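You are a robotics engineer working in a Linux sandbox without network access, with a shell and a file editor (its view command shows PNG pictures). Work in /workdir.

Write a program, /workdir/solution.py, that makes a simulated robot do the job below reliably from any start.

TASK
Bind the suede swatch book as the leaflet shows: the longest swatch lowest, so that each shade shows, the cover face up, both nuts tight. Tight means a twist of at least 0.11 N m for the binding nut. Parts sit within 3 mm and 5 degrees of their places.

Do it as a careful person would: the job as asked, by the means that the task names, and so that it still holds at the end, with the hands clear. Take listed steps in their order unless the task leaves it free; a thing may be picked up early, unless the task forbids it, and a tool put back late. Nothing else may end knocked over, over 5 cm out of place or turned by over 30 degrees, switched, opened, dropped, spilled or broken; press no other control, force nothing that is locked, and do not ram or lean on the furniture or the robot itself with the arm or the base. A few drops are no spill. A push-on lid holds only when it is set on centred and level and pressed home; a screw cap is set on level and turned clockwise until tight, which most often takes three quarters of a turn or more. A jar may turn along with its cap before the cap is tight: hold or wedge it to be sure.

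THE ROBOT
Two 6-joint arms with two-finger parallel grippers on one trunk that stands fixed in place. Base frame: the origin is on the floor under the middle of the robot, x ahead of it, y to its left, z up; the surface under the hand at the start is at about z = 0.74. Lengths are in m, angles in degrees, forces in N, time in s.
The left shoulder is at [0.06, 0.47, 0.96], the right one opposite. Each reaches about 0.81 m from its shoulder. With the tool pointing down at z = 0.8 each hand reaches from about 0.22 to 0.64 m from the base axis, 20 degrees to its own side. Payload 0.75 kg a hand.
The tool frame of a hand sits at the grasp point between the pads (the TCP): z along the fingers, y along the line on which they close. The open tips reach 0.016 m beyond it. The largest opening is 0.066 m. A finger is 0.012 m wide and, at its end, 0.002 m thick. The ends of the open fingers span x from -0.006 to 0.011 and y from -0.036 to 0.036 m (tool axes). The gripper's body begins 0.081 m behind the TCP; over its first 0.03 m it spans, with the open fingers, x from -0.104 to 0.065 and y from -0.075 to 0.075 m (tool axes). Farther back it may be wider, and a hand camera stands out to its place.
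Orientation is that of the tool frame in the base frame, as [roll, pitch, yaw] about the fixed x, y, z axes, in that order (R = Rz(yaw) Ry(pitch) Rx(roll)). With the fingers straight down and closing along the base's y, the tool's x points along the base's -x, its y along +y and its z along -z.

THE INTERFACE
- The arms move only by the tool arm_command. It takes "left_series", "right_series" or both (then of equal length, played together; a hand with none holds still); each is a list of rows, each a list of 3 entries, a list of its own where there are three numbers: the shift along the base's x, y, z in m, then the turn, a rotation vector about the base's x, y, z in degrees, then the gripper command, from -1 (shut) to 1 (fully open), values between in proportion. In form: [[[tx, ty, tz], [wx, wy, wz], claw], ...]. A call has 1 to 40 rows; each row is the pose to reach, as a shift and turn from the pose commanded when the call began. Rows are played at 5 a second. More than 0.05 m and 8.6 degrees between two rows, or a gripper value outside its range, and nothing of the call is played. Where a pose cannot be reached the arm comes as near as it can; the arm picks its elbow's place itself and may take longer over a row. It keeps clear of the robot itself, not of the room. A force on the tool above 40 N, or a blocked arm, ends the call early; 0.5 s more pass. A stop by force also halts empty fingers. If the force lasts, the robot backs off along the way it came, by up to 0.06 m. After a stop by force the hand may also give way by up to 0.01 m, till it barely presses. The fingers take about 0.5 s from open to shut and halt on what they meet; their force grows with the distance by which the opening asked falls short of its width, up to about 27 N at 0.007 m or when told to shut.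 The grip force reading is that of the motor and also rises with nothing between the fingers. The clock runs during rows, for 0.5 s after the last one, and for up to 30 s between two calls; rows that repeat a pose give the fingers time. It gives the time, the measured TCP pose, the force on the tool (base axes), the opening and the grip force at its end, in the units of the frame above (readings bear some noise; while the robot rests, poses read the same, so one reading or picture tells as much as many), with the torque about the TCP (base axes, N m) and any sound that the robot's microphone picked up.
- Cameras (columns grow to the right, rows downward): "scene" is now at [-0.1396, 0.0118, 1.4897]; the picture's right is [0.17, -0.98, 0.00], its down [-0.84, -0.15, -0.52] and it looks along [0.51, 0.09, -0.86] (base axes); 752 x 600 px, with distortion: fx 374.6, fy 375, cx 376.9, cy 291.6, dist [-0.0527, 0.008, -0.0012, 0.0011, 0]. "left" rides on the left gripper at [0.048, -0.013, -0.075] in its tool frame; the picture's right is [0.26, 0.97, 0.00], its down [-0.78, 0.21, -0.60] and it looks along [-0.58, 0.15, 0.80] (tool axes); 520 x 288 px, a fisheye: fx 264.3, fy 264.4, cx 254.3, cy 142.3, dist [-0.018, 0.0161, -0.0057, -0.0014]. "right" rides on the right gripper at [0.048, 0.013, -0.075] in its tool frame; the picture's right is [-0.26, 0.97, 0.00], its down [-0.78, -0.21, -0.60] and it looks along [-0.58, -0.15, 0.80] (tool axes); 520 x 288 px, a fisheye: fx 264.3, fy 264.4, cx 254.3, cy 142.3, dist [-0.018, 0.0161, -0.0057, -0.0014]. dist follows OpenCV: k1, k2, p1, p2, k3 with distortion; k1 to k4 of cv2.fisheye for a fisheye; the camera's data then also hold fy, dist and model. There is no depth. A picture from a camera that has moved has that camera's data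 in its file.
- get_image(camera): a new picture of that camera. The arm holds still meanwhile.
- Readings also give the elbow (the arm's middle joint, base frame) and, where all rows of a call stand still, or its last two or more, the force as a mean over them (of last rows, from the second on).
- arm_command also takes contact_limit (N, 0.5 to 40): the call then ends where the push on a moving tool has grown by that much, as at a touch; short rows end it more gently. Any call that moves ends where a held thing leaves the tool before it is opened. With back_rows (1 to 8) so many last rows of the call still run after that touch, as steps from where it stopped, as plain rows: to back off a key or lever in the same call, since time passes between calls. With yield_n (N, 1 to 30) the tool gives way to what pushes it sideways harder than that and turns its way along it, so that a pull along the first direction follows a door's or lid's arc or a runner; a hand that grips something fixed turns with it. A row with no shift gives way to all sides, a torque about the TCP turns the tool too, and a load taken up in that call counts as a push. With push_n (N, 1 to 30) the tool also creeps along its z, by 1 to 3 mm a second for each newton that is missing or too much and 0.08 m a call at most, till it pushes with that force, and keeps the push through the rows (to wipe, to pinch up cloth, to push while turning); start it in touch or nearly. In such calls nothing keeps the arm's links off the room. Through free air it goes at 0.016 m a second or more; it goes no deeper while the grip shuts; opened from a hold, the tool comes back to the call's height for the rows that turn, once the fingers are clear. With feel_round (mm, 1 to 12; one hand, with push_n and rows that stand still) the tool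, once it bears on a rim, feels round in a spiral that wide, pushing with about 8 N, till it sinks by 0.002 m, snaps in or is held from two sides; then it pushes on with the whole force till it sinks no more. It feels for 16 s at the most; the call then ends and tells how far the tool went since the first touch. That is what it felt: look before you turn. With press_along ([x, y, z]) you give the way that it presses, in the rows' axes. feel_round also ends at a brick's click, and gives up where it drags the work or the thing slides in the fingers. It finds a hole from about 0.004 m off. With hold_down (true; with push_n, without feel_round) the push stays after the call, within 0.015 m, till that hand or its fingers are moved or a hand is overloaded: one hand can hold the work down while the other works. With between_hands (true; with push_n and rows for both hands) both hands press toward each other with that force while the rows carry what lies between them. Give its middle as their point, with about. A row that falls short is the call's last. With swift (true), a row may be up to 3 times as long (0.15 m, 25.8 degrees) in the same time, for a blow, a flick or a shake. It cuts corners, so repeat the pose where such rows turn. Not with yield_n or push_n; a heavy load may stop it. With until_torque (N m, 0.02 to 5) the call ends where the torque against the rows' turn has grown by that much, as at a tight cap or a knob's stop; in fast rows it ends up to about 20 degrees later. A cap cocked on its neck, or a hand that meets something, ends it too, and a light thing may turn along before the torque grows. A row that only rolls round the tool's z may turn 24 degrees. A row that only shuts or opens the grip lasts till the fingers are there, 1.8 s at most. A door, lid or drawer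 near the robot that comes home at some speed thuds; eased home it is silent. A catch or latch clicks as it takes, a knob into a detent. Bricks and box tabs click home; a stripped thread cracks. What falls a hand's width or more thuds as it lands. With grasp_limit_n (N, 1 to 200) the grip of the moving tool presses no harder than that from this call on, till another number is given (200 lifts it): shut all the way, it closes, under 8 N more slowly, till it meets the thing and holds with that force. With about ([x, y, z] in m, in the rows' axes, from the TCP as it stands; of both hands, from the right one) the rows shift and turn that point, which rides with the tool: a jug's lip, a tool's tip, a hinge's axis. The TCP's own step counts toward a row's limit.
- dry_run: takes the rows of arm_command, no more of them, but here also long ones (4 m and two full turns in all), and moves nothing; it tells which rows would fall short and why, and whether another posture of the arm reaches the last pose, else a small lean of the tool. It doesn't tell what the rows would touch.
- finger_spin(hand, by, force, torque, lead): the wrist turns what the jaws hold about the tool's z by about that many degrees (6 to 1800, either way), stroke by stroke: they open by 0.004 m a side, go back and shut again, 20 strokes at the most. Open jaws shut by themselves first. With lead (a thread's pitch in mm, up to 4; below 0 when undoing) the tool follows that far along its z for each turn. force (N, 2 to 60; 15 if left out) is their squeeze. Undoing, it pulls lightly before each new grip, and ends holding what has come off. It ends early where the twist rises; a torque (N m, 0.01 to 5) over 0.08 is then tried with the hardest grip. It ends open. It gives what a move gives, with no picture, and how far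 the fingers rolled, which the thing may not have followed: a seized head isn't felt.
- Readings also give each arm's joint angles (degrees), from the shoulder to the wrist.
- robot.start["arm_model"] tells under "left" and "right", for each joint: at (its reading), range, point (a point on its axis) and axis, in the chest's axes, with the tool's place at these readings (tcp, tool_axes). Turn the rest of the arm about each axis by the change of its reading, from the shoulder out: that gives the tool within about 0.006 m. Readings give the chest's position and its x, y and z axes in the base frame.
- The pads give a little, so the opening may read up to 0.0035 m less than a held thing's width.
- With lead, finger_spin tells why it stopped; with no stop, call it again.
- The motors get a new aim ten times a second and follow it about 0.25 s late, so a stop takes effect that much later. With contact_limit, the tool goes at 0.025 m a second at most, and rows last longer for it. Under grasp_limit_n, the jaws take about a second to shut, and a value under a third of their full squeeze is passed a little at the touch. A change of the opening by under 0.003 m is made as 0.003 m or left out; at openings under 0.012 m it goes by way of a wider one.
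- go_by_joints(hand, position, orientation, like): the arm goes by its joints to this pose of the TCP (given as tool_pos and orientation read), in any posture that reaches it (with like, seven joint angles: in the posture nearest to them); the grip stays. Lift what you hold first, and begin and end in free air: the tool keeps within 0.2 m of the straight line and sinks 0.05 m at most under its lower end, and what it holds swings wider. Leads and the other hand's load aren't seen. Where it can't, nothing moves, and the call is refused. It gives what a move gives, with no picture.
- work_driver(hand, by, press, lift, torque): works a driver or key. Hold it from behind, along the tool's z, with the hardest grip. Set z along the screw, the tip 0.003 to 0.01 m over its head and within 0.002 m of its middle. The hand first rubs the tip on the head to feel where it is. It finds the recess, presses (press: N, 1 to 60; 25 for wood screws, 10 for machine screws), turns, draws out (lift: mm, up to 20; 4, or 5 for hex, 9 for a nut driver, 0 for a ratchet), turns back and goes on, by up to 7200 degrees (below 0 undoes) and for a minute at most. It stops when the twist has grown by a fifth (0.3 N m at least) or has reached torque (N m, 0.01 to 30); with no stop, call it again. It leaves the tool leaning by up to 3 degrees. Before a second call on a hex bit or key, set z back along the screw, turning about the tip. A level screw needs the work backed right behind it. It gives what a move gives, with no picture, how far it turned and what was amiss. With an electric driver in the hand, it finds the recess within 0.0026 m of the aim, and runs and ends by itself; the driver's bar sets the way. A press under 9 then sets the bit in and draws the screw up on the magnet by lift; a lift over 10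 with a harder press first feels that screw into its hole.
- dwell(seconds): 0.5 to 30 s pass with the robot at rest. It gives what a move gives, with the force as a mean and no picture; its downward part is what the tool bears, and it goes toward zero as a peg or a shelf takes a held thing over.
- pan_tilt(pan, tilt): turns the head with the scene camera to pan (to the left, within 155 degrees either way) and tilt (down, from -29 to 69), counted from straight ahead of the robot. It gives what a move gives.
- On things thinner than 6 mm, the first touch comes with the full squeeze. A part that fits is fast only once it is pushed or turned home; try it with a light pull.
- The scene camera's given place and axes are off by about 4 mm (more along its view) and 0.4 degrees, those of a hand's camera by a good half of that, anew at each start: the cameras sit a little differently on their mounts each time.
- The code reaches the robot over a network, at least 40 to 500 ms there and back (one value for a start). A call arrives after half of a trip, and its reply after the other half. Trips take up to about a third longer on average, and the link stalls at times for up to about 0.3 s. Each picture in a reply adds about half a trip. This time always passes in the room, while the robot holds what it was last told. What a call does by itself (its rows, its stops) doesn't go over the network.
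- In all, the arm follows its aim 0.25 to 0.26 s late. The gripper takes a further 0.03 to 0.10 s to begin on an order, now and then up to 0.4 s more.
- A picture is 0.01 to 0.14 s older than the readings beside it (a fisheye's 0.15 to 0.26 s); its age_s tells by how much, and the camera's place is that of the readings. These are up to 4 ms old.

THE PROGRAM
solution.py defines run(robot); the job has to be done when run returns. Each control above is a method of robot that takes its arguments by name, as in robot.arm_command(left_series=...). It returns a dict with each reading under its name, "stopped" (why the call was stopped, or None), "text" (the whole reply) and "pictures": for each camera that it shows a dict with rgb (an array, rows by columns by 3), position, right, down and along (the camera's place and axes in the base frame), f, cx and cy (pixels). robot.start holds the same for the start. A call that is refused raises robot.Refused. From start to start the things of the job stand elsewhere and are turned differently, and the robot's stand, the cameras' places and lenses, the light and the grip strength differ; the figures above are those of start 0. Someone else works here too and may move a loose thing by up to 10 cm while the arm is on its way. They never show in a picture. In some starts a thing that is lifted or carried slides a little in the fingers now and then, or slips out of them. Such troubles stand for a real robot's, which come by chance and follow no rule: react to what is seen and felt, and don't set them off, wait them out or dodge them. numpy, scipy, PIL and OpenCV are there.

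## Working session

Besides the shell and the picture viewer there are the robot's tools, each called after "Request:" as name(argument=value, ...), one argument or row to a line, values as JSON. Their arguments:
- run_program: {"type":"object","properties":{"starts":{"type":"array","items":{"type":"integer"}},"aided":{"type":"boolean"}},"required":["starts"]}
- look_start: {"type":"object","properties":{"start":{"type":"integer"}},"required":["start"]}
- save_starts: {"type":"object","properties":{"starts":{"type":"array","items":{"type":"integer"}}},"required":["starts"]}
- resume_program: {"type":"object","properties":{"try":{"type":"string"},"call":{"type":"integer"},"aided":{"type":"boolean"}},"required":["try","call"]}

Start 0 reads:
time: 0.0
left_tool_pos: [0.2617, 0.1241, 1.0713]
left_orientation: [178.9, -0.7, 179.8]
left_wrist_force: [1.0, 0.7, -0.4]
left_wrist_torque: [0.01, 0.0, -0.01]
left_grip_width: 0.066
left_finger_force: 0.1
left_joint angles: [59.7, 9.0, 0.0, 76.4, 0.1, 95.9, 59.5]
left_elbow: [0.1129, 0.379, 1.2471]
right_tool_pos: [0.3624, -0.2061, 0.9701]
right_orientation: [-179.2, -0.9, -179.7]
right_wrist_force: [-0.3, 0.0, 0.3]
right_wrist_torque: [0.03, 0.01, -0.01]
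right_grip_width: 0.066
right_finger_force: 0.1
right_joint angles: [41.1, 10.9, 0.0, 93.4, 0.0, 77.1, 40.8]
right_elbow: [0.1469, -0.394, 1.2431]
chest position: [-0.0, 0.0, 0.9601]
chest axes: [[1.0, 0.0, 0.0], [0.0, 1.0, 0.0], [0.0, 0.0, 1.0]]
head pan, tilt: [9.9, 59.0]
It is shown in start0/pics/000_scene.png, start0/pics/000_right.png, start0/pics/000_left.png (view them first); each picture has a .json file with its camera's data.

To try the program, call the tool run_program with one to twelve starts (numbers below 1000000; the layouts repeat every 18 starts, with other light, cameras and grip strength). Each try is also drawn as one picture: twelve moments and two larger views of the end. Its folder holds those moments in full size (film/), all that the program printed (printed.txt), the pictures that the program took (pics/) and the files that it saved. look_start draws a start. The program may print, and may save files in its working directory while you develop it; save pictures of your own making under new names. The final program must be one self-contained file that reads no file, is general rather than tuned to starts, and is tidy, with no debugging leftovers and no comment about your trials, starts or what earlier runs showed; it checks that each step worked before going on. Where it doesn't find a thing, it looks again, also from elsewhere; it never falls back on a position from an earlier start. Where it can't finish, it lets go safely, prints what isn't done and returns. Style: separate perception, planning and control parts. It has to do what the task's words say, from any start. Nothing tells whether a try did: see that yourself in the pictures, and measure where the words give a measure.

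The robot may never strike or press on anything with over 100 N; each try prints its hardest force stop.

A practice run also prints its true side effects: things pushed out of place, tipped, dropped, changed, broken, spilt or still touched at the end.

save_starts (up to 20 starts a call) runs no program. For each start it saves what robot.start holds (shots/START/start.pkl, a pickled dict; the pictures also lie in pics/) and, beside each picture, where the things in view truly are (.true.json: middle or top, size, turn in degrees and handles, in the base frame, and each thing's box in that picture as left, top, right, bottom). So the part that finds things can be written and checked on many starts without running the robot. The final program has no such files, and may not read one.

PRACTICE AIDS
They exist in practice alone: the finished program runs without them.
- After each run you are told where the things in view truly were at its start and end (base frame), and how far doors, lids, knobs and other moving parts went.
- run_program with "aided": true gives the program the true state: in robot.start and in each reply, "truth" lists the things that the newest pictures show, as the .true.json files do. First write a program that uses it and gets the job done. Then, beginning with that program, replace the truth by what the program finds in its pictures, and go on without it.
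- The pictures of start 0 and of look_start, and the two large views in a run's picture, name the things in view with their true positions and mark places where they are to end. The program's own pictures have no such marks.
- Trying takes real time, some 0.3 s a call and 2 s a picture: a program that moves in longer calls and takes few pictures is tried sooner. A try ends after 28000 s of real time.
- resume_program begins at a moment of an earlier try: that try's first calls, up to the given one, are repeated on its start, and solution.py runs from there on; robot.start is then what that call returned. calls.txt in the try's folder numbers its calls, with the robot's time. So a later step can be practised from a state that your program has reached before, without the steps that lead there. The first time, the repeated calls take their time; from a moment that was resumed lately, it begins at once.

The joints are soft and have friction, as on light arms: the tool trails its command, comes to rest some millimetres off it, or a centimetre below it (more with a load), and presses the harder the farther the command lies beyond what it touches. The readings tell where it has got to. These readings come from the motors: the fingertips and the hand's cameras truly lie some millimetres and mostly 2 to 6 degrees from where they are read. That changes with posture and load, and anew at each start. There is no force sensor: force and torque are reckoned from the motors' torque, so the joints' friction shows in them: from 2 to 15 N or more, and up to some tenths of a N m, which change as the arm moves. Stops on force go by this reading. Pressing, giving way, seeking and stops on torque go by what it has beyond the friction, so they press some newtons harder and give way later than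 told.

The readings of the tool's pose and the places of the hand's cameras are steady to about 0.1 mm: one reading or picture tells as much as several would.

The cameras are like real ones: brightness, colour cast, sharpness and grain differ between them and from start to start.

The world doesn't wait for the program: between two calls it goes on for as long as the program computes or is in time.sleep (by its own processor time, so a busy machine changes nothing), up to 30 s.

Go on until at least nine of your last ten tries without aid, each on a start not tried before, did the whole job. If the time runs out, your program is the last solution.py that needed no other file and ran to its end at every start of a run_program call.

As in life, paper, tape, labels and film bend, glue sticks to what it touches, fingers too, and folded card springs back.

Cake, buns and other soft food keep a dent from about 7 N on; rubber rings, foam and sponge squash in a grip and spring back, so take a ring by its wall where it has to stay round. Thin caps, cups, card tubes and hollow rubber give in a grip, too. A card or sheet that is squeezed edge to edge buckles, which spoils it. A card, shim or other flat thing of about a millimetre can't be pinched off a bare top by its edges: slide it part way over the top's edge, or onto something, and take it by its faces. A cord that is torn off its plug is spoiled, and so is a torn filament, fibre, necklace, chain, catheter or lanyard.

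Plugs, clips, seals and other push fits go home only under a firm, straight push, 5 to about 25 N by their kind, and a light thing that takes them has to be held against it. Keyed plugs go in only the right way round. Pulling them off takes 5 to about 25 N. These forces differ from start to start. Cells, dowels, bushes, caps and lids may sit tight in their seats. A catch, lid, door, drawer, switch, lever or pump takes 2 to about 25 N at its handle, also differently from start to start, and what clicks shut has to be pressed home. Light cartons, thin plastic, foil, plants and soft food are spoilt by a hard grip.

```bash
cd /workdir; ls -laR . | head -50; cat start0/pics/*.json; nproc; python3 -V
```

```text
.:
total 16
drwxr-xr-x  4 agent agent 4096 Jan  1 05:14 .
drwxr-xr-x 22 root  root  4096 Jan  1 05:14 ..
drwxr-xr-x  2 agent agent 4096 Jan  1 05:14 pics
drwxr-xr-x  3 agent agent 4096 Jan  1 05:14 start0

./pics:
total 8
drwxr-xr-x 2 agent agent 4096 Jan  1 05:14 .
drwxr-xr-x 4 agent agent 4096 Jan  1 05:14 ..

./start0:
total 12
drwxr-xr-x 3 agent agent 4096 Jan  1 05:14 .
drwxr-xr-x 4 agent agent 4096 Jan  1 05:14 ..
drwxr-xr-x 2 agent agent 4096 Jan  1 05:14 pics

./start0/pics:
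total 1116
drwxr-xr-x 2 agent agent   4096 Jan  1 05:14 .
drwxr-xr-x 3 agent agent   4096 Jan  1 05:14 ..
-rw-r--r-- 1 agent agent    273 Jan  1  1970 000_left.json
-rw-r--r-- 1 agent agent 235410 Jan  1  1970 000_left.png
-rw-r--r-- 1 agent agent    278 Jan  1  1970 000_right.json
-rw-r--r-- 1 agent agent 230134 Jan  1  1970 000_right.png
-rw-r--r-- 1 agent agent    275 Jan  1  1970 000_scene.json
-rw-r--r-- 1 agent agent 648392 Jan  1  1970 000_scene.png
{"position": [0.2145, 0.1099, 1.1467], "right": [-0.254, 0.967, 0.0211], "down": [0.7833, 0.1929, 0.5911], "along": [0.5675, 0.1666, -0.8064], "f": 264.3, "cx": 254.3, "cy": 142.3, "fy": 264.4, "dist": [-0.018, 0.0161, -0.0057, -0.0014], "model": "fisheye", "age_s": 0.206}{"position": [0.3162, -0.1925, 1.0455], "right": [0.2505, 0.9679, -0.0184], "down": [0.7866, -0.1924, 0.5866], "along": [0.5643, -0.1614, -0.8096], "f": 264.3, "cx": 254.3, "cy": 142.3, "fy": 264.4, "dist": [-0.018, 0.0161, -0.0057, -0.0014], "model": "fisheye", "age_s": 0.224}{"position": [-0.1396, 0.0118, 1.4897], "right": [0.1724, -0.985, 0.0], "down": [-0.844, -0.1477, -0.5155], "along": [0.5078, 0.0889, -0.8569], "f": 374.6, "cx": 376.9, "cy": 291.6, "fy": 375.0, "dist": [-0.0527, 0.008, -0.0012, 0.0011, 0], "model": "radial", "age_s": 0.024}2
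Python 3.13.15
```

View /workdir/start0/pics/000_scene.png

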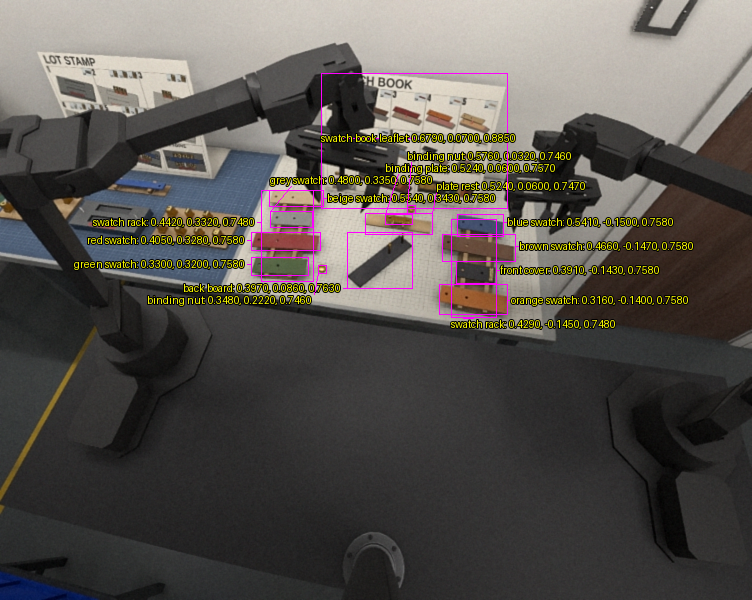

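View /workdir/start0/pics/000_right.png

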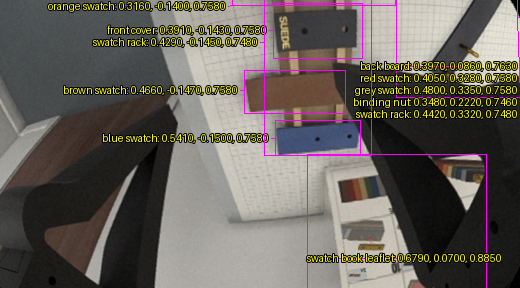

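View /workdir/start0/pics/000_left.png

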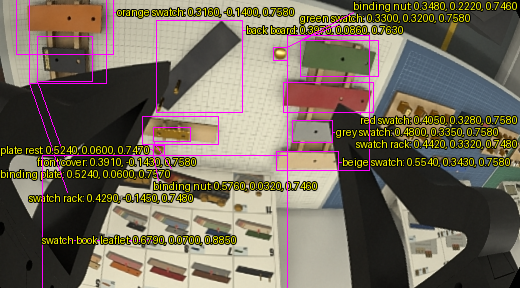

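Request:
save_starts(
  starts=[0,1,2,3,4,5,6,7,8,9,10,11,12,13,14,15,16,17],
)

```text
shots/0: start.pkl, pics/000_scene.true.json, pics/000_right.true.json, pics/000_left.true.json
shots/1: start.pkl, pics/000_scene.true.json, pics/000_right.true.json, pics/000_left.true.json
shots/2: start.pkl, pics/000_scene.true.json, pics/000_right.true.json, pics/000_left.true.json
shots/3: start.pkl, pics/000_scene.true.json, pics/000_right.true.json, pics/000_left.true.json
shots/4: start.pkl, pics/000_scene.true.json, pics/000_right.true.json, pics/000_left.true.json
shots/5: start.pkl, pics/000_scene.true.json, pics/000_right.true.json, pics/000_left.true.json
shots/6: start.pkl, pics/000_scene.true.json, pics/000_right.true.json, pics/000_left.true.json
shots/7: start.pkl, pics/000_scene.true.json, pics/000_right.true.json, pics/000_left.true.json
shots/8: start.pkl, pics/000_scene.true.json, pics/000_right.true.json, pics/000_left.true.json
shots/9: start.pkl, pics/000_scene.true.json, pics/000_right.true.json, pics/000_left.true.json
shots/10: start.pkl, pics/000_scene.true.json, pics/000_right.true.json, pics/000_left.true.json
shots/11: start.pkl, pics/000_scene.true.json, pics/000_right.true.json, pics/000_left.true.json
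shots/12: start.pkl, pics/000_scene.true.json, pics/000_right.true.json, pics/000_left.true.json
shots/13: start.pkl, pics/000_scene.true.json, pics/000_right.true.json, pics/000_left.true.json
shots/14: start.pkl, pics/000_scene.true.json, pics/000_right.true.json, pics/000_left.true.json
shots/15: start.pkl, pics/000_scene.true.json, pics/000_right.true.json, pics/000_left.true.json
shots/16: start.pkl, pics/000_scene.true.json, pics/000_right.true.json, pics/000_left.true.json
shots/17: start.pkl, pics/000_scene.true.json, pics/000_right.true.json, pics/000_left.true.json
```

Request:
look_start(
  start=1,
)

```text
time: 0.0
left_tool_pos: [0.3378, 0.1032, 1.0453]
left_orientation: [178.9, -0.9, 179.8]
left_wrist_force: [-0.7, 0.3, 0.1]
left_wrist_torque: [-0.01, 0.0, -0.01]
left_grip_width: 0.0659
left_finger_force: 0.1
left_joint angles: [52.8, 21.7, 0.0, 62.9, 0.1, 96.8, 52.6]
left_elbow: [0.1599, 0.338, 1.2169]
right_tool_pos: [0.4235, -0.2819, 1.018]
right_orientation: [-179.3, -1.1, -179.8]
right_wrist_force: [0.4, -0.1, 0.1]
right_wrist_torque: [0.03, 0.06, 0.01]
right_grip_width: 0.0659
right_finger_force: 0.0
right_joint angles: [27.4, 10.9, 0.0, 84.0, 0.0, 86.5, 27.2]
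right_elbow: [0.1617, -0.4168, 1.2429]
chest position: [0.0001, -0.0001, 0.9599]
chest axes: [[1.0, 0.0, 0.0], [0.0, 1.0, 0.0], [0.0, 0.0, 1.0]]
head pan, tilt: [4.5, 43.4]
pictures: runs/002_start1/pics/000_scene.png, runs/002_start1/pics/000_right.png, runs/002_start1/pics/000_left.png
```

```bash
cd /workdir; cat shots/0/pics/000_scene.true.json; echo; python3 -c "
import pickle
d=pickle.load(open('shots/0/start.pkl','rb'))
for k,v in d.items():
    if k=='pictures':
        for c,p in v.items(): print(c,{a:(b if a!='rgb' else b.shape) for a,b in p.items()})
    else: print(k,v)
"; ls shots/0/pics; pip list 2>/dev/null
```

```text
{"time_s": 0.0, "things": [{"name": "back board", "centre": [0.397, 0.086, 0.763], "size": [0.18, 0.045, 0.046], "yaw": 144.0, "tilt": 0, "foot_top_z": [0.74, 0.786], "box": [347, 232, 412, 288]}, {"name": "brown swatch", "centre": [0.466, -0.147, 0.758], "size": [0.176, 0.045, 0.004], "yaw": -93.0, "tilt": 0, "foot_top_z": [0.756, 0.759], "box": [442, 234, 515, 261]}, {"name": "red swatch", "centre": [0.405, 0.328, 0.758], "size": [0.164, 0.045, 0.004], "yaw": -84.0, "tilt": 0, "foot_top_z": [0.756, 0.759], "box": [251, 232, 320, 250]}, {"name": "orange swatch", "centre": [0.316, -0.14, 0.758], "size": [0.152, 0.045, 0.004], "yaw": -93.0, "tilt": 0, "foot_top_z": [0.756, 0.759], "box": [439, 284, 507, 314]}, {"name": "beige swatch", "centre": [0.554, 0.343, 0.758], "size": [0.14, 0.045, 0.004], "yaw": -84.0, "tilt": 0, "foot_top_z": [0.756, 0.759], "box": [269, 190, 323, 206]}, {"name": "green swatch", "centre": [0.33, 0.32, 0.758], "size": [0.128, 0.045, 0.004], "yaw": -84.0, "tilt": 0, "foot_top_z": [0.756, 0.759], "box": [251, 257, 308, 275]}, {"name": "blue swatch", "centre": [0.541, -0.15, 0.758], "size": [0.116, 0.045, 0.004], "yaw":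 -93.0, "tilt": 0, "foot_top_z": [0.756, 0.759], "box": [457, 214, 503, 236]}, {"name": "grey swatch", "centre": [0.48, 0.335, 0.758], "size": [0.104, 0.045, 0.004], "yaw": -84.0, "tilt": 0, "foot_top_z": [0.756, 0.759], "box": [270, 211, 312, 227]}, {"name": "front cover", "centre": [0.391, -0.143, 0.758], "size": [0.092, 0.045, 0.004], "yaw": -93.0, "tilt": 0, "foot_top_z": [0.756, 0.759], "box": [456, 261, 496, 283]}, {"name": "binding plate", "centre": [0.524, 0.06, 0.757], "size": [0.068, 0.02, 0.004], "yaw": -91.0, "tilt": 0, "foot_top_z": [0.755, 0.759], "box": [385, 214, 412, 224]}, {"name": "binding nut", "centre": [0.348, 0.222, 0.746], "size": [0.02, 0.02, 0.012], "yaw": 4.0, "tilt": 0, "foot_top_z": [0.74, 0.752], "box": [318, 265, 326, 273]}, {"name": "binding nut", "centre": [0.576, 0.032, 0.746], "size": [0.02, 0.02, 0.012], "yaw": 52.0, "tilt": 0, "foot_top_z": [0.74, 0.752], "box": [407, 205, 415, 213]}, {"name": "swatch rack", "centre": [0.429, -0.145, 0.748], "size": [0.09, 0.28, 0.016], "yaw": -93.0, "tilt": 0, "foot_top_z": [0.74, 0.756], "box": [451, 219, 496, 317]}, {"name": "plate rest", "centre": [0.524, 0.06, 0.747], "size": [0.17, 0.04, 0.015], "yaw": -91.0, "tilt": 0, "foot_top_z": [0.74, 0.755], "box": [365, 213, 432, 234]}, {"name": "swatch rack", "centre": [0.442, 0.332, 0.748], "size": [0.09, 0.28, 0.016], "yaw": -84.0, "tilt": 0, "foot_top_z": [0.74, 0.756], "box": [261, 190, 313, 281]}, {"name": "swatch book leaflet", "centre": [0.679, 0.07, 0.885], "size": [0.42, 0.136, 0.29], "yaw": -90.0, "tilt": 0, "foot_top_z": [0.74, 1.03], "box": [321, 73, 507, 208]}]}
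stopped None
text time: 0.0
left_tool_pos: [0.2617, 0.1241, 1.0713]
left_orientation: [178.9, -0.7, 179.8]
left_wrist_force: [1.0, 0.7, -0.4]
left_wrist_torque: [0.01, 0.0, -0.01]
left_grip_width: 0.066
left_finger_force: 0.1
left_joint angles: [59.7, 9.0, 0.0, 76.4, 0.1, 95.9, 59.5]
left_elbow: [0.1129, 0.379, 1.2471]
right_tool_pos: [0.3624, -0.2061, 0.9701]
right_orientation: [-179.2, -0.9, -179.7]
right_wrist_force: [-0.3, 0.0, 0.3]
right_wrist_torque: [0.03, 0.01, -0.01]
right_grip_width: 0.066
right_finger_force: 0.1
right_joint angles: [41.1, 10.9, 0.0, 93.4, 0.0, 77.1, 40.8]
right_elbow: [0.1469, -0.394, 1.2431]
chest position: [-0.0, 0.0, 0.9601]
chest axes: [[1.0, 0.0, 0.0], [0.0, 1.0, 0.0], [0.0, 0.0, 1.0]]
head pan, tilt: [9.9, 59.0]
time 0.0
left_tool_pos [0.2617, 0.1241, 1.0713]
left_orientation [178.9, -0.7, 179.8]
left_wrist_force [1.0, 0.7, -0.4]
left_wrist_torque [0.01, 0.0, -0.01]
left_grip_width 0.066
left_finger_force 0.1
left_joint angles [59.7, 9.0, 0.0, 76.4, 0.1, 95.9, 59.5]
left_elbow [0.1129, 0.379, 1.2471]
right_tool_pos [0.3624, -0.2061, 0.9701]
right_orientation [-179.2, -0.9, -179.7]
right_wrist_force [-0.3, 0.0, 0.3]
right_wrist_torque [0.03, 0.01, -0.01]
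right_grip_width 0.066
right_finger_force 0.1
right_joint angles [41.1, 10.9, 0.0, 93.4, 0.0, 77.1, 40.8]
right_elbow [0.1469, -0.394, 1.2431]
chest position [-0.0, 0.0, 0.9601]
chest axes [[1.0, 0.0, 0.0], [0.0, 1.0, 0.0], [0.0, 0.0, 1.0]]
head pan, tilt [9.9, 59.0]
scene {'position': array([-0.1396,  0.0118,  1.4897]), 'right': array([ 0.1724, -0.985 ,  0.    ]), 'down': array([-0.844 , -0.1477, -0.5155]), 'along': array([ 0.5078,  0.0889, -0.8569]), 'f': 374.6, 'cx': 376.9, 'cy': 291.6, 'fy': 375.0, 'dist': array([-0.0527,  0.008 , -0.0012,  0.0011,  0.    ]), 'model': 'radial', 'age_s': 0.024, 'rgb': (600, 752, 3)}
right {'position': array([ 0.3162, -0.1925,  1.0455]), 'right': array([ 0.2505,  0.9679, -0.0184]), 'down': array([ 0.7866, -0.1924,  0.5866]), 'along': array([ 0.5643, -0.1614, -0.8096]), 'f': 264.3, 'cx': 254.3, 'cy': 142.3, 'fy': 264.4, 'dist': array([-0.018 ,  0.0161, -0.0057, -0.0014]), 'model': 'fisheye', 'age_s': 0.224, 'rgb': (288, 520, 3)}
left {'position': array([0.2145, 0.1099, 1.1467]), 'right': array([-0.254 ,  0.967 ,  0.0211]), 'down': array([0.7833, 0.1929, 0.5911]), 'along': array([ 0.5675,  0.1666, -0.8064]), 'f': 264.3, 'cx': 254.3, 'cy': 142.3, 'fy': 264.4, 'dist': array([-0.018 ,  0.0161, -0.0057, -0.0014]), 'model': 'fisheye', 'age_s': 0.206, 'rgb': (288, 520, 3)}
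arm_model {'left': {'at': [59.72, 9.04, 0.0, 76.37, 0.06, 95.88, 59.52], 'range': [[-175.0, 175.0], [-104.0, 70.0], [0.0, 0.0], [2.0, 178.0], [-175.0, 175.0], [-105.0, 126.0], [-175.0, 175.0]], 'point': [[0.06, 0.47, -0.048], [0.06, 0.47, 0.0], [0.06, 0.47, 0.0], [0.1134, 0.3785, 0.2869], [0.2139, 0.2063, 0.3029], [0.2642, 0.1203, 0.311], [0.2629, 0.1222, 0.2062]], 'axis': [[0.0, 0.0, -1.0], [0.8636, 0.5042, 0.0], [0.0, 0.0, 0.0], [0.8636, 0.5042, 0.0], [-0.5026, 0.8608, -0.0801], [0.8636, 0.5041, -0.001], [0.0122, -0.0189, 0.9997]], 'slides': [False, False, False, False, False, False, False], 'tcp': [0.2618, 0.124, 0.1113], 'tool_axes': [[-0.9999, 0.0027, 0.0114], [0.003, 0.9998, 0.0189], [-0.0114, 0.0189, -0.9998]]}, 'right': {'at': [41.1, 10.86, 0.0, 93.36, -0.01, 77.05, 40.78], 'range': [[-175.0, 175.0], [-104.0, 70.0], [0.0, 0.0], [2.0, 178.0], [-175.0, 175.0], [-105.0, 126.0], [-175.0, 175.0]], 'point': [[0.06, -0.47, -0.0481], [0.06, -0.47, 0.0], [0.06, -0.47, 0.0], [0.1467, -0.3944, 0.2834], [0.2928, -0.267, 0.2343], [0.3658, -0.2032, 0.2097], [0.3641, -0.2048, 0.105]], 'axis': [[0.0, 0.0, 1.0], [-0.6573, 0.7536, 0.0], [0.0, 0.0, 0.0], [-0.6573, 0.7536, 0.0], [0.7305, 0.6372, -0.2456], [-0.6574, 0.7536, -0.0001], [-0.0166, -0.0146, -0.9998]], 'slides': [False, False, False, False, False, False, False], 'tcp': [0.3626, -0.2062, 0.0101], 'tool_axes': [[-0.9999, -0.0046, 0.0159], [-0.0048, 0.9999, -0.0145], [-0.0158, -0.0146, -0.9998]]}}
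000_left.json
000_left.png
000_left.true.json
000_right.json
000_right.png
000_right.true.json
000_scene.json
000_scene.png
000_scene.true.json
```

View /workdir/runs/002_start1/pics/000_scene.png

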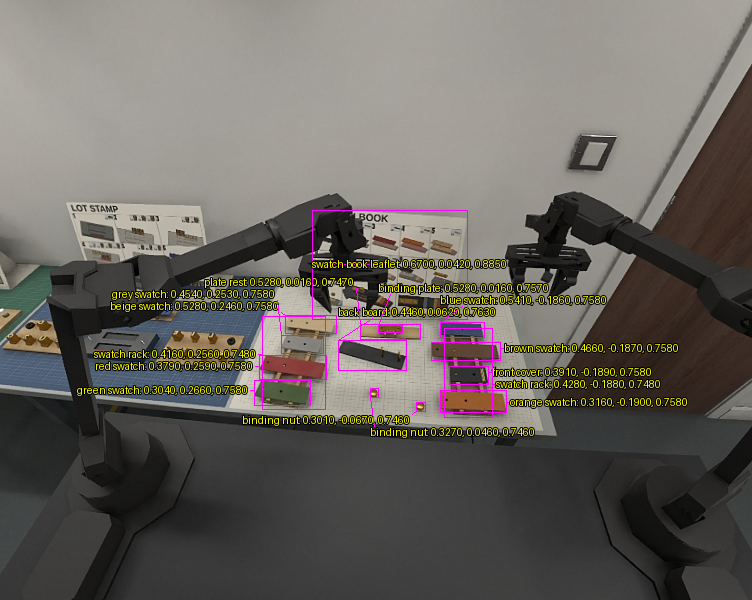

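```bash
cd /workdir; python3 -c "
import json,pickle
for s in range(18):
    d={}
    t=json.load(open(f'shots/{s}/pics/000_scene.true.json'))
    st=pickle.load(open(f'shots/{s}/start.pkl','rb'))
    print('==',s, st['head pan, tilt'], st['left_tool_pos'], st['right_tool_pos'], st['scene']['position'], st['chest position'])
    for x in t['things']:
        print('  ',x['name'],x['centre'],x['size'],x['yaw'],x['tilt'])
" > /tmp/all.txt; head -80 /tmp/all.txt; grep -E "==|back board|nut|rest|rack|leaflet" /tmp/all.txt | sed -n 30,200p
```

```text
Traceback (most recent call last):
  File "<string>", line 7, in <module>
    print('==',s, st['head pan, tilt'], st['left_tool_pos'], st['right_tool_pos'], st['scene']['position'], st['chest position'])
                                                                                   ~~^^^^^^^^^
KeyError: 'scene'
```

```bash
cd /workdir; python3 -c "
import cv2,numpy as np,pickle,json
ims=[]
for s in range(18):
    st=pickle.load(open(f'shots/{s}/start.pkl','rb'))
    ims.append(cv2.resize(st['scene']['rgb'][:,:,::-1],(564,450),interpolation=cv2.INTER_AREA))
for k in range(2):
    cv2.imwrite(f'/tmp/m{k}.png',np.vstack([np.hstack(ims[k*9+i*3:k*9+i*3+3]) for i in range(3)]))
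"
```

```text
Traceback (most recent call last):
  File "<string>", line 6, in <module>
    ims.append(cv2.resize(st['scene']['rgb'][:,:,::-1],(564,450),interpolation=cv2.INTER_AREA))
                          ~~^^^^^^^^^
KeyError: 'scene'
```

View /tmp/m0.png

```text
The path /tmp/m0.png does not exist. Please provide a valid path.
```

```bash
cd /workdir; python3 -c "
import json,pickle
for s in range(18):
    d={}
    t=json.load(open(f'shots/{s}/pics/000_scene.true.json'))
    st=pickle.load(open(f'shots/{s}/start.pkl','rb'))
    print('==',s, st['head pan, tilt'], st['left_tool_pos'], st['right_tool_pos'], st['pictures']['scene']['position'], st['chest position'])
    for x in t['things']:
        print('  ',x['name'],x['centre'],x['size'],x['yaw'],x['tilt'])
" > /tmp/all.txt; head -68 /tmp/all.txt; grep -E "==|back board|nut|rest|rack|leaflet" /tmp/all.txt | sed -n 30,200p
```

```text
== 0 [9.9, 59.0] [0.2617, 0.1241, 1.0713] [0.3624, -0.2061, 0.9701] [-0.1396  0.0118  1.4897] [-0.0, 0.0, 0.9601]
   back board [0.397, 0.086, 0.763] [0.18, 0.045, 0.046] 144.0 0
   brown swatch [0.466, -0.147, 0.758] [0.176, 0.045, 0.004] -93.0 0
   red swatch [0.405, 0.328, 0.758] [0.164, 0.045, 0.004] -84.0 0
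   orange swatch [0.316, -0.14, 0.758] [0.152, 0.045, 0.004] -93.0 0
   beige swatch [0.554, 0.343, 0.758] [0.14, 0.045, 0.004] -84.0 0
   green swatch [0.33, 0.32, 0.758] [0.128, 0.045, 0.004] -84.0 0
   blue swatch [0.541, -0.15, 0.758] [0.116, 0.045, 0.004] -93.0 0
   grey swatch [0.48, 0.335, 0.758] [0.104, 0.045, 0.004] -84.0 0
   front cover [0.391, -0.143, 0.758] [0.092, 0.045, 0.004] -93.0 0
   binding plate [0.524, 0.06, 0.757] [0.068, 0.02, 0.004] -91.0 0
   binding nut [0.348, 0.222, 0.746] [0.02, 0.02, 0.012] 4.0 0
   binding nut [0.576, 0.032, 0.746] [0.02, 0.02, 0.012] 52.0 0
   swatch rack [0.429, -0.145, 0.748] [0.09, 0.28, 0.016] -93.0 0
   plate rest [0.524, 0.06, 0.747] [0.17, 0.04, 0.015] -91.0 0
   swatch rack [0.442, 0.332, 0.748] [0.09, 0.28, 0.016] -84.0 0
   swatch book leaflet [0.679, 0.07, 0.885] [0.42, 0.136, 0.29] -90.0 0
== 1 [4.5, 43.4] [0.3378, 0.1032, 1.0453] [0.4235, -0.2819, 1.018] [-0.1238  0.0066  1.5104] [0.0001, -0.0001, 0.9599]
   back board [0.446, 0.062, 0.763] [0.18, 0.045, 0.046] 76.0 0
   brown swatch [0.466, -0.187, 0.758] [0.176, 0.045, 0.004] -89.0 0
   red swatch [0.379, 0.259, 0.758] [0.164, 0.045, 0.004] -95.0 0
   orange swatch [0.316, -0.19, 0.758] [0.152, 0.045, 0.004] -89.0 0
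   beige swatch [0.528, 0.246, 0.758] [0.14, 0.045, 0.004] -95.0 0
   green swatch [0.304, 0.266, 0.758] [0.128, 0.045, 0.004] -95.0 0
   blue swatch [0.541, -0.186, 0.758] [0.116, 0.045, 0.004] -89.0 0
   grey swatch [0.454, 0.253, 0.758] [0.104, 0.045, 0.004] -95.0 0
   front cover [0.391, -0.189, 0.758] [0.092, 0.045, 0.004] -89.0 0
   binding plate [0.528, 0.016, 0.757] [0.068, 0.02, 0.004] -88.0 0
   binding nut [0.301, -0.067, 0.746] [0.02, 0.02, 0.012] -86.0 0
   binding nut [0.327, 0.046, 0.746] [0.02, 0.02, 0.012] -24.0 0
   swatch rack [0.428, -0.188, 0.748] [0.09, 0.28, 0.016] -89.0 0
   swatch rack [0.416, 0.256, 0.748] [0.09, 0.28, 0.016] -95.0 0
   plate rest [0.528, 0.016, 0.747] [0.17, 0.04, 0.015] -88.0 0
   swatch book leaflet [0.67, 0.042, 0.885] [0.42, 0.136, 0.29] -93.0 0
== 2 [-0.1, 42.5] [0.3202, 0.1515, 1.0614] [0.2795, -0.0707, 1.0751] [-1.2280e-01 -1.0000e-04  1.5118e+00] [-0.0, 0.0001, 0.9599]
   back board [0.354, 0.109, 0.763] [0.18, 0.045, 0.046] -102.0 0
   brown swatch [0.467, -0.094, 0.758] [0.176, 0.045, 0.004] -89.0 0
   red swatch [0.383, 0.343, 0.758] [0.164, 0.045, 0.004] -71.0 0
   orange swatch [0.317, -0.097, 0.758] [0.152, 0.045, 0.004] -89.0 0
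   beige swatch [0.525, 0.392, 0.758] [0.14, 0.045, 0.004] -71.0 0
   green swatch [0.312, 0.319, 0.758] [0.128, 0.045, 0.004] -71.0 0
   blue swatch [0.542, -0.092, 0.758] [0.116, 0.045, 0.004] -89.0 0
   grey swatch [0.454, 0.368, 0.758] [0.104, 0.045, 0.004] -71.0 0
   front cover [0.392, -0.095, 0.758] [0.092, 0.045, 0.004] -89.0 0
   binding plate [0.528, 0.146, 0.757] [0.068, 0.02, 0.004] -89.0 0
   binding nut [0.438, 0.128, 0.746] [0.02, 0.02, 0.012] -137.0 0
   binding nut [0.613, -0.146, 0.746] [0.02, 0.02, 0.012] -29.0 0
   swatch rack [0.429, -0.095, 0.748] [0.09, 0.28, 0.016] -89.0 0
   plate rest [0.528, 0.146, 0.747] [0.17, 0.04, 0.015] -89.0 0
   swatch rack [0.419, 0.355, 0.748] [0.09, 0.28, 0.016] -71.0 0
   swatch book leaflet [0.661, 0.175, 0.885] [0.42, 0.136, 0.29] -90.0 0
== 3 [16.5, 62.7] [0.3722, 0.1897, 1.011] [0.3266, -0.1342, 0.9933] [-0.1456  0.0183  1.4854] [0.0001, 0.0001, 0.9601]
   back board [0.382, 0.05, 0.763] [0.18, 0.045, 0.046] -90.0 0
   brown swatch [0.477, -0.129, 0.758] [0.176, 0.045, 0.004] -85.0 0
   red swatch [0.393, 0.288, 0.758] [0.164, 0.045, 0.004] -92.0 0
   orange swatch [0.327, -0.143, 0.758] [0.152, 0.045, 0.004] -85.0 0
   beige swatch [0.543, 0.284, 0.758] [0.14, 0.045, 0.004] -92.0 0
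   green swatch [0.318, 0.29, 0.758] [0.128, 0.045, 0.004] -92.0 0
   blue swatch [0.552, -0.122, 0.758] [0.116, 0.045, 0.004] -85.0 0
   grey swatch [0.468, 0.286, 0.758] [0.104, 0.045, 0.004] -92.0 0
   front cover [0.402, -0.136, 0.758] [0.092, 0.045, 0.004] -85.0 0
   binding plate [0.52, 0.091, 0.757] [0.068, 0.02, 0.004] -103.0 0
   binding nut [0.396, 0.402, 0.746] [0.02, 0.02, 0.012] 162.0 0
   binding nut [0.29, 0.12, 0.746] [0.02, 0.02, 0.012] -153.0 0
   swatch rack [0.44, -0.133, 0.748] [0.09, 0.28, 0.016] -85.0 0
   swatch rack [0.43, 0.287, 0.748] [0.09, 0.28, 0.016] -92.0 0
   plate rest [0.52, 0.091, 0.747] [0.17, 0.04, 0.015] -103.0 0
   swatch book leaflet [0.672, 0.062, 0.885] [0.42, 0.136, 0.29] -91.0 0
   swatch rack [0.43, 0.287, 0.748] [0.09, 0.28, 0.016] -92.0 0
   plate rest [0.52, 0.091, 0.747] [0.17, 0.04, 0.015] -103.0 0
   swatch book leaflet [0.672, 0.062, 0.885] [0.42, 0.136, 0.29] -91.0 0
== 4 [6.6, 45.8] [0.3575, 0.2169, 1.0672] [0.3193, -0.1509, 1.0091] [-0.126   0.0093  1.5071] [0.0001, 0.0001, 0.9602]
   back board [0.322, 0.152, 0.763] [0.18, 0.045, 0.046] 100.0 0
   binding nut [0.414, 0.121, 0.746] [0.02, 0.02, 0.012] -161.0 0
   binding nut [0.407, 0.165, 0.746] [0.02, 0.02, 0.012] 150.0 0
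   swatch rack [0.39, -0.122, 0.748] [0.09, 0.28, 0.016] -95.0 0
   swatch rack [0.387, 0.341, 0.748] [0.09, 0.28, 0.016] -92.0 0
   swatch book leaflet [0.628, 0.081, 0.885] [0.42, 0.136, 0.29] -89.0 0
   plate rest [0.506, 0.058, 0.747] [0.17, 0.04, 0.015] -84.0 0
== 5 [17.8, 53.8] [0.2642, 0.1197, 1.064] [0.2667, -0.1119, 1.0621] [-0.1365  0.0226  1.4962] [0.0002, -0.0, 0.96]
   back board [0.355, 0.082, 0.763] [0.18, 0.045, 0.046] -57.0 0
   binding nut [0.345, 0.205, 0.746] [0.02, 0.02, 0.012] 68.0 0
   binding nut [0.478, 0.029, 0.746] [0.02, 0.02, 0.012] -33.0 0
   swatch rack [0.413, -0.133, 0.748] [0.09, 0.28, 0.016] -88.0 0
   plate rest [0.541, 0.065, 0.747] [0.17, 0.04, 0.015] -85.0 0
   swatch rack [0.415, 0.365, 0.748] [0.09, 0.28, 0.016] -119.0 0
== 6 [7.5, 59.5] [0.3449, 0.0742, 1.0152] [0.34, -0.2432, 1.028] [-0.1397  0.0089  1.4891] [-0.0, 0.0001, 0.9599]
   back board [0.405, 0.059, 0.763] [0.18, 0.045, 0.046] -128.0 0
   binding nut [0.652, 0.275, 0.746] [0.02, 0.02, 0.012] 59.0 0
   binding nut [0.479, 0.177, 0.746] [0.02, 0.02, 0.012] 116.0 0
   swatch rack [0.421, -0.202, 0.748] [0.09, 0.28, 0.016] -91.0 0
   plate rest [0.531, 0.025, 0.747] [0.17, 0.04, 0.015] -91.0 0
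   swatch rack [0.45, 0.277, 0.748] [0.09, 0.28, 0.016] -86.0 0
   swatch book leaflet [0.679, 0.02, 0.885] [0.42, 0.136, 0.29] -90.0 0
== 7 [2.6, 51.6] [0.3161, 0.1595, 1.0702] [0.3338, -0.1131, 0.9753] [-0.1308  0.0034  1.499 ] [0.0001, 0.0, 0.9599]
   back board [0.418, 0.112, 0.763] [0.18, 0.045, 0.046] -50.0 0
   binding nut [0.58, 0.15, 0.746] [0.02, 0.02, 0.012] -22.0 0
   binding nut [0.309, 0.186, 0.746] [0.02, 0.02, 0.012] 36.0 0
   swatch rack [0.414, -0.141, 0.748] [0.09, 0.28, 0.016] -90.0 0
   plate rest [0.53, 0.12, 0.747] [0.17, 0.04, 0.015] -90.0 0
   swatch rack [0.44, 0.368, 0.748] [0.09, 0.28, 0.016] -93.0 0
   swatch book leaflet [0.679, 0.12, 0.885] [0.42, 0.136, 0.29] -90.0 0
== 8 [0.6, 50.4] [0.3764, 0.1792, 1.0079] [0.332, -0.1177, 1.0217] [-1.2960e-01  7.0000e-04  1.5006e+00] [0.0002, 0.0001, 0.9597]
   back board [0.382, 0.064, 0.763] [0.18, 0.045, 0.046] -159.0 0
   binding nut [0.479, 0.229, 0.746] [0.02, 0.02, 0.012] 12.0 0
   binding nut [0.575, 0.146, 0.746] [0.02, 0.02, 0.012] 95.0 0
   swatch rack [0.441, -0.13, 0.748] [0.09, 0.28, 0.016] -82.0 0
   plate rest [0.517, 0.105, 0.747] [0.17, 0.04, 0.015] -95.0 0
   swatch rack [0.427, 0.356, 0.748] [0.09, 0.28, 0.016] -70.0 0
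   swatch book leaflet [0.67, 0.109, 0.885] [0.42, 0.136, 0.29] -90.0 0
== 9 [1.1, 50.2] [0.3257, 0.1382, 1.0257] [0.3172, -0.156, 1.0613] [-1.2940e-01  1.4000e-03  1.5009e+00] [-0.0, 0.0001, 0.9599]
   back board [0.368, 0.167, 0.763] [0.18, 0.045, 0.046] -88.0 0
   binding nut [0.565, 0.098, 0.746] [0.02, 0.02, 0.012] 112.0 0
   binding nut [0.285, 0.111, 0.746] [0.02, 0.02, 0.012] 87.0 0
   swatch rack [0.429, -0.154, 0.748] [0.09, 0.28, 0.016] -108.0 0
   plate rest [0.494, 0.047, 0.747] [0.17, 0.04, 0.015] -96.0 0
   swatch rack [0.45, 0.362, 0.748] [0.09, 0.28, 0.016] -92.0 0
   swatch book leaflet [0.677, 0.083, 0.885] [0.42, 0.136, 0.29] -91.0 0
== 10 [12.3, 41.3] [0.3663, 0.2016, 1.0289] [0.3363, -0.1067, 1.0105] [-0.1239  0.0181  1.5135] [-0.0001, 0.0001, 0.9598]
   back board [0.398, 0.123, 0.763] [0.18, 0.045, 0.046] -86.0 0
   binding nut [0.653, -0.171, 0.746] [0.02, 0.02, 0.012] -130.0 0
   binding nut [0.302, 0.156, 0.746] [0.02, 0.02, 0.012] -77.0 0
   swatch rack [0.429, -0.096, 0.748] [0.09, 0.28, 0.016] -88.0 0
   plate rest [0.472, 0.136, 0.747] [0.17, 0.04, 0.015] -97.0 0
   swatch rack [0.437, 0.394, 0.748] [0.09, 0.28, 0.016] -69.0 0
   swatch book leaflet [0.672, 0.129, 0.885] [0.42, 0.136, 0.29] -90.0 0
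== 11 [-0.3, 43.8] [0.3098, 0.1711, 1.0765] [0.342, -0.0829, 1.0241] [-1.2390e-01 -5.0000e-04  1.5098e+00] [-0.0001, -0.0001, 0.9599]
   back board [0.373, 0.152, 0.763] [0.18, 0.045, 0.046] 55.0 0
   binding nut [0.372, 0.017, 0.746] [0.02, 0.02, 0.012] 153.0 0
   binding nut [0.513, 0.085, 0.746] [0.02, 0.02, 0.012] -162.0 0
   swatch rack [0.426, -0.11, 0.748] [0.09, 0.28, 0.016] -87.0 0
   swatch book leaflet [0.67, 0.067, 0.885] [0.42, 0.136, 0.29] -91.0 0
   plate rest [0.528, 0.212, 0.747] [0.17, 0.04, 0.015] -90.0 0
   swatch rack [0.44, 0.378, 0.748] [0.09, 0.28, 0.016] -83.0 0
== 12 [7.1, 52.2] [0.3799, 0.174, 0.9855] [0.2649, -0.1161, 1.0697] [-0.1318  0.0093  1.4983] [-0.0002, -0.0002, 0.9603]
   back board [0.435, 0.159, 0.763] [0.18, 0.045, 0.046] 83.0 0
   binding nut [0.416, 0.004, 0.746] [0.02, 0.02, 0.012] 70.0 0
   binding nut [0.615, -0.169, 0.746] [0.02, 0.02, 0.012] -82.0 0
   plate rest [0.534, 0.15, 0.747] [0.17, 0.04, 0.015] -99.0 0
   swatch book leaflet [0.671, 0.117, 0.885] [0.42, 0.136, 0.29] -93.0 0
   swatch rack [0.417, 0.396, 0.748] [0.09, 0.28, 0.016] -100.0 0
   swatch rack [0.433, -0.138, 0.748] [0.09, 0.28, 0.016] -85.0 0
== 13 [13.4, 50.7] [0.3412, 0.2419, 1.0167] [0.2777, -0.0767, 1.053] [-0.132   0.0179  1.5002] [-0.0, 0.0001, 0.96]
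   back board [0.436, 0.211, 0.763] [0.18, 0.045, 0.046] -84.0 0
   binding nut [0.372, 0.202, 0.746] [0.02, 0.02, 0.012] -25.0 0
   binding nut [0.512, 0.222, 0.746] [0.02, 0.02, 0.012] -66.0 0
   swatch rack [0.48, 0.424, 0.748] [0.09, 0.28, 0.016] -73.0 0
   swatch rack [0.471, -0.019, 0.748] [0.09, 0.28, 0.016] -89.0 0
   plate rest [0.604, 0.168, 0.747] [0.17, 0.04, 0.015] -93.0 0
   swatch book leaflet [0.729, 0.17, 0.885] [0.42, 0.136, 0.29] -90.0 0
== 14 [23.4, 52.9] [0.3267, 0.1363, 1.0421] [0.3323, -0.1173, 1.0239] [-0.1383  0.0297  1.4973] [0.0, -0.0, 0.9598]
   back board [0.366, 0.118, 0.763] [0.18, 0.045, 0.046] 132.0 0
   binding nut [0.443, 0.23, 0.746] [0.02, 0.02, 0.012] 105.0 0
   binding nut [0.47, 0.049, 0.746] [0.02, 0.02, 0.012] 177.0 0
   swatch rack [0.439, -0.126, 0.748] [0.09, 0.28, 0.016] -85.0 0
   plate rest [0.539, 0.101, 0.747] [0.17, 0.04, 0.015] -90.0 0
   swatch rack [0.411, 0.337, 0.748] [0.09, 0.28, 0.016] -85.0 0
   swatch book leaflet [0.674, 0.105, 0.885] [0.42, 0.136, 0.29] -89.0 0
== 15 [0.0, 44.0] [0.3187, 0.1549, 1.0523] [0.3254, -0.1372, 1.0152] [-0.1241  0.      1.5095] [0.0, -0.0002, 0.96]
   back board [0.381, 0.107, 0.763] [0.18, 0.045, 0.046] -2.0 0
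   binding nut [0.619, 0.421, 0.746] [0.02, 0.02, 0.012] -8.0 0
   binding nut [0.612, -0.188, 0.746] [0.02, 0.02, 0.012] -42.0 0
   swatch rack [0.432, -0.11, 0.748] [0.09, 0.28, 0.016] -103.0 0
   plate rest [0.542, 0.089, 0.747] [0.17, 0.04, 0.015] -98.0 0
   swatch rack [0.431, 0.378, 0.748] [0.09, 0.28, 0.016] -75.0 0
   swatch book leaflet [0.668, 0.115, 0.885] [0.42, 0.136, 0.29] -91.0 0
== 16 [14.6, 59.6] [0.3407, 0.2895, 1.0387] [0.2867, -0.025, 1.0505] [-0.1415  0.017   1.4889] [0.0001, -0.0, 0.96]
   back board [0.376, 0.264, 0.763] [0.18, 0.045, 0.046] 97.0 0
   binding nut [0.439, 0.124, 0.746] [0.02, 0.02, 0.012] -140.0 0
   binding nut [0.303, 0.275, 0.746] [0.02, 0.02, 0.012] 43.0 0
   plate rest [0.467, 0.264, 0.747] [0.17, 0.04, 0.015] -75.0 0
   swatch rack [0.435, 0.004, 0.748] [0.09, 0.28, 0.016] -93.0 0
   swatch rack [0.428, 0.486, 0.748] [0.09, 0.28, 0.016] -93.0 0
   swatch book leaflet [0.669, 0.195, 0.885] [0.42, 0.136, 0.29] -88.0 0
== 17 [1.9, 57.0] [0.3293, 0.1297, 0.9959] [0.3247, -0.1394, 1.014] [-0.1364  0.0022  1.4921] [0.0, 0.0001, 0.96]
   back board [0.432, 0.119, 0.763] [0.18, 0.045, 0.046] 75.0 0
   binding nut [0.332, 0.189, 0.746] [0.02, 0.02, 0.012] -80.0 0
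   binding nut [0.296, 0.063, 0.746] [0.02, 0.02, 0.012] 123.0 0
   swatch rack [0.444, -0.151, 0.748] [0.09, 0.28, 0.016] -99.0 0
   plate rest [0.555, 0.105, 0.747] [0.17, 0.04, 0.015] -90.0 0
   swatch rack [0.429, 0.365, 0.748] [0.09, 0.28, 0.016] -92.0 0
   swatch book leaflet [0.679, 0.12, 0.885] [0.42, 0.136, 0.29] -90.0 0
```

```bash
cd /workdir; python3 -c "
import cv2,numpy as np,pickle,json
ims=[]
for s in range(18):
    st=pickle.load(open(f'shots/{s}/start.pkl','rb'))
    ims.append(cv2.resize(st['pictures']['scene']['rgb'][:,:,::-1],(564,450),interpolation=cv2.INTER_AREA))
for k in range(2):
    cv2.imwrite(f'/tmp/m{k}.png',np.vstack([np.hstack(ims[k*9+i*3:k*9+i*3+3]) for i in range(3)]))
"
```

```text
(no output)
```

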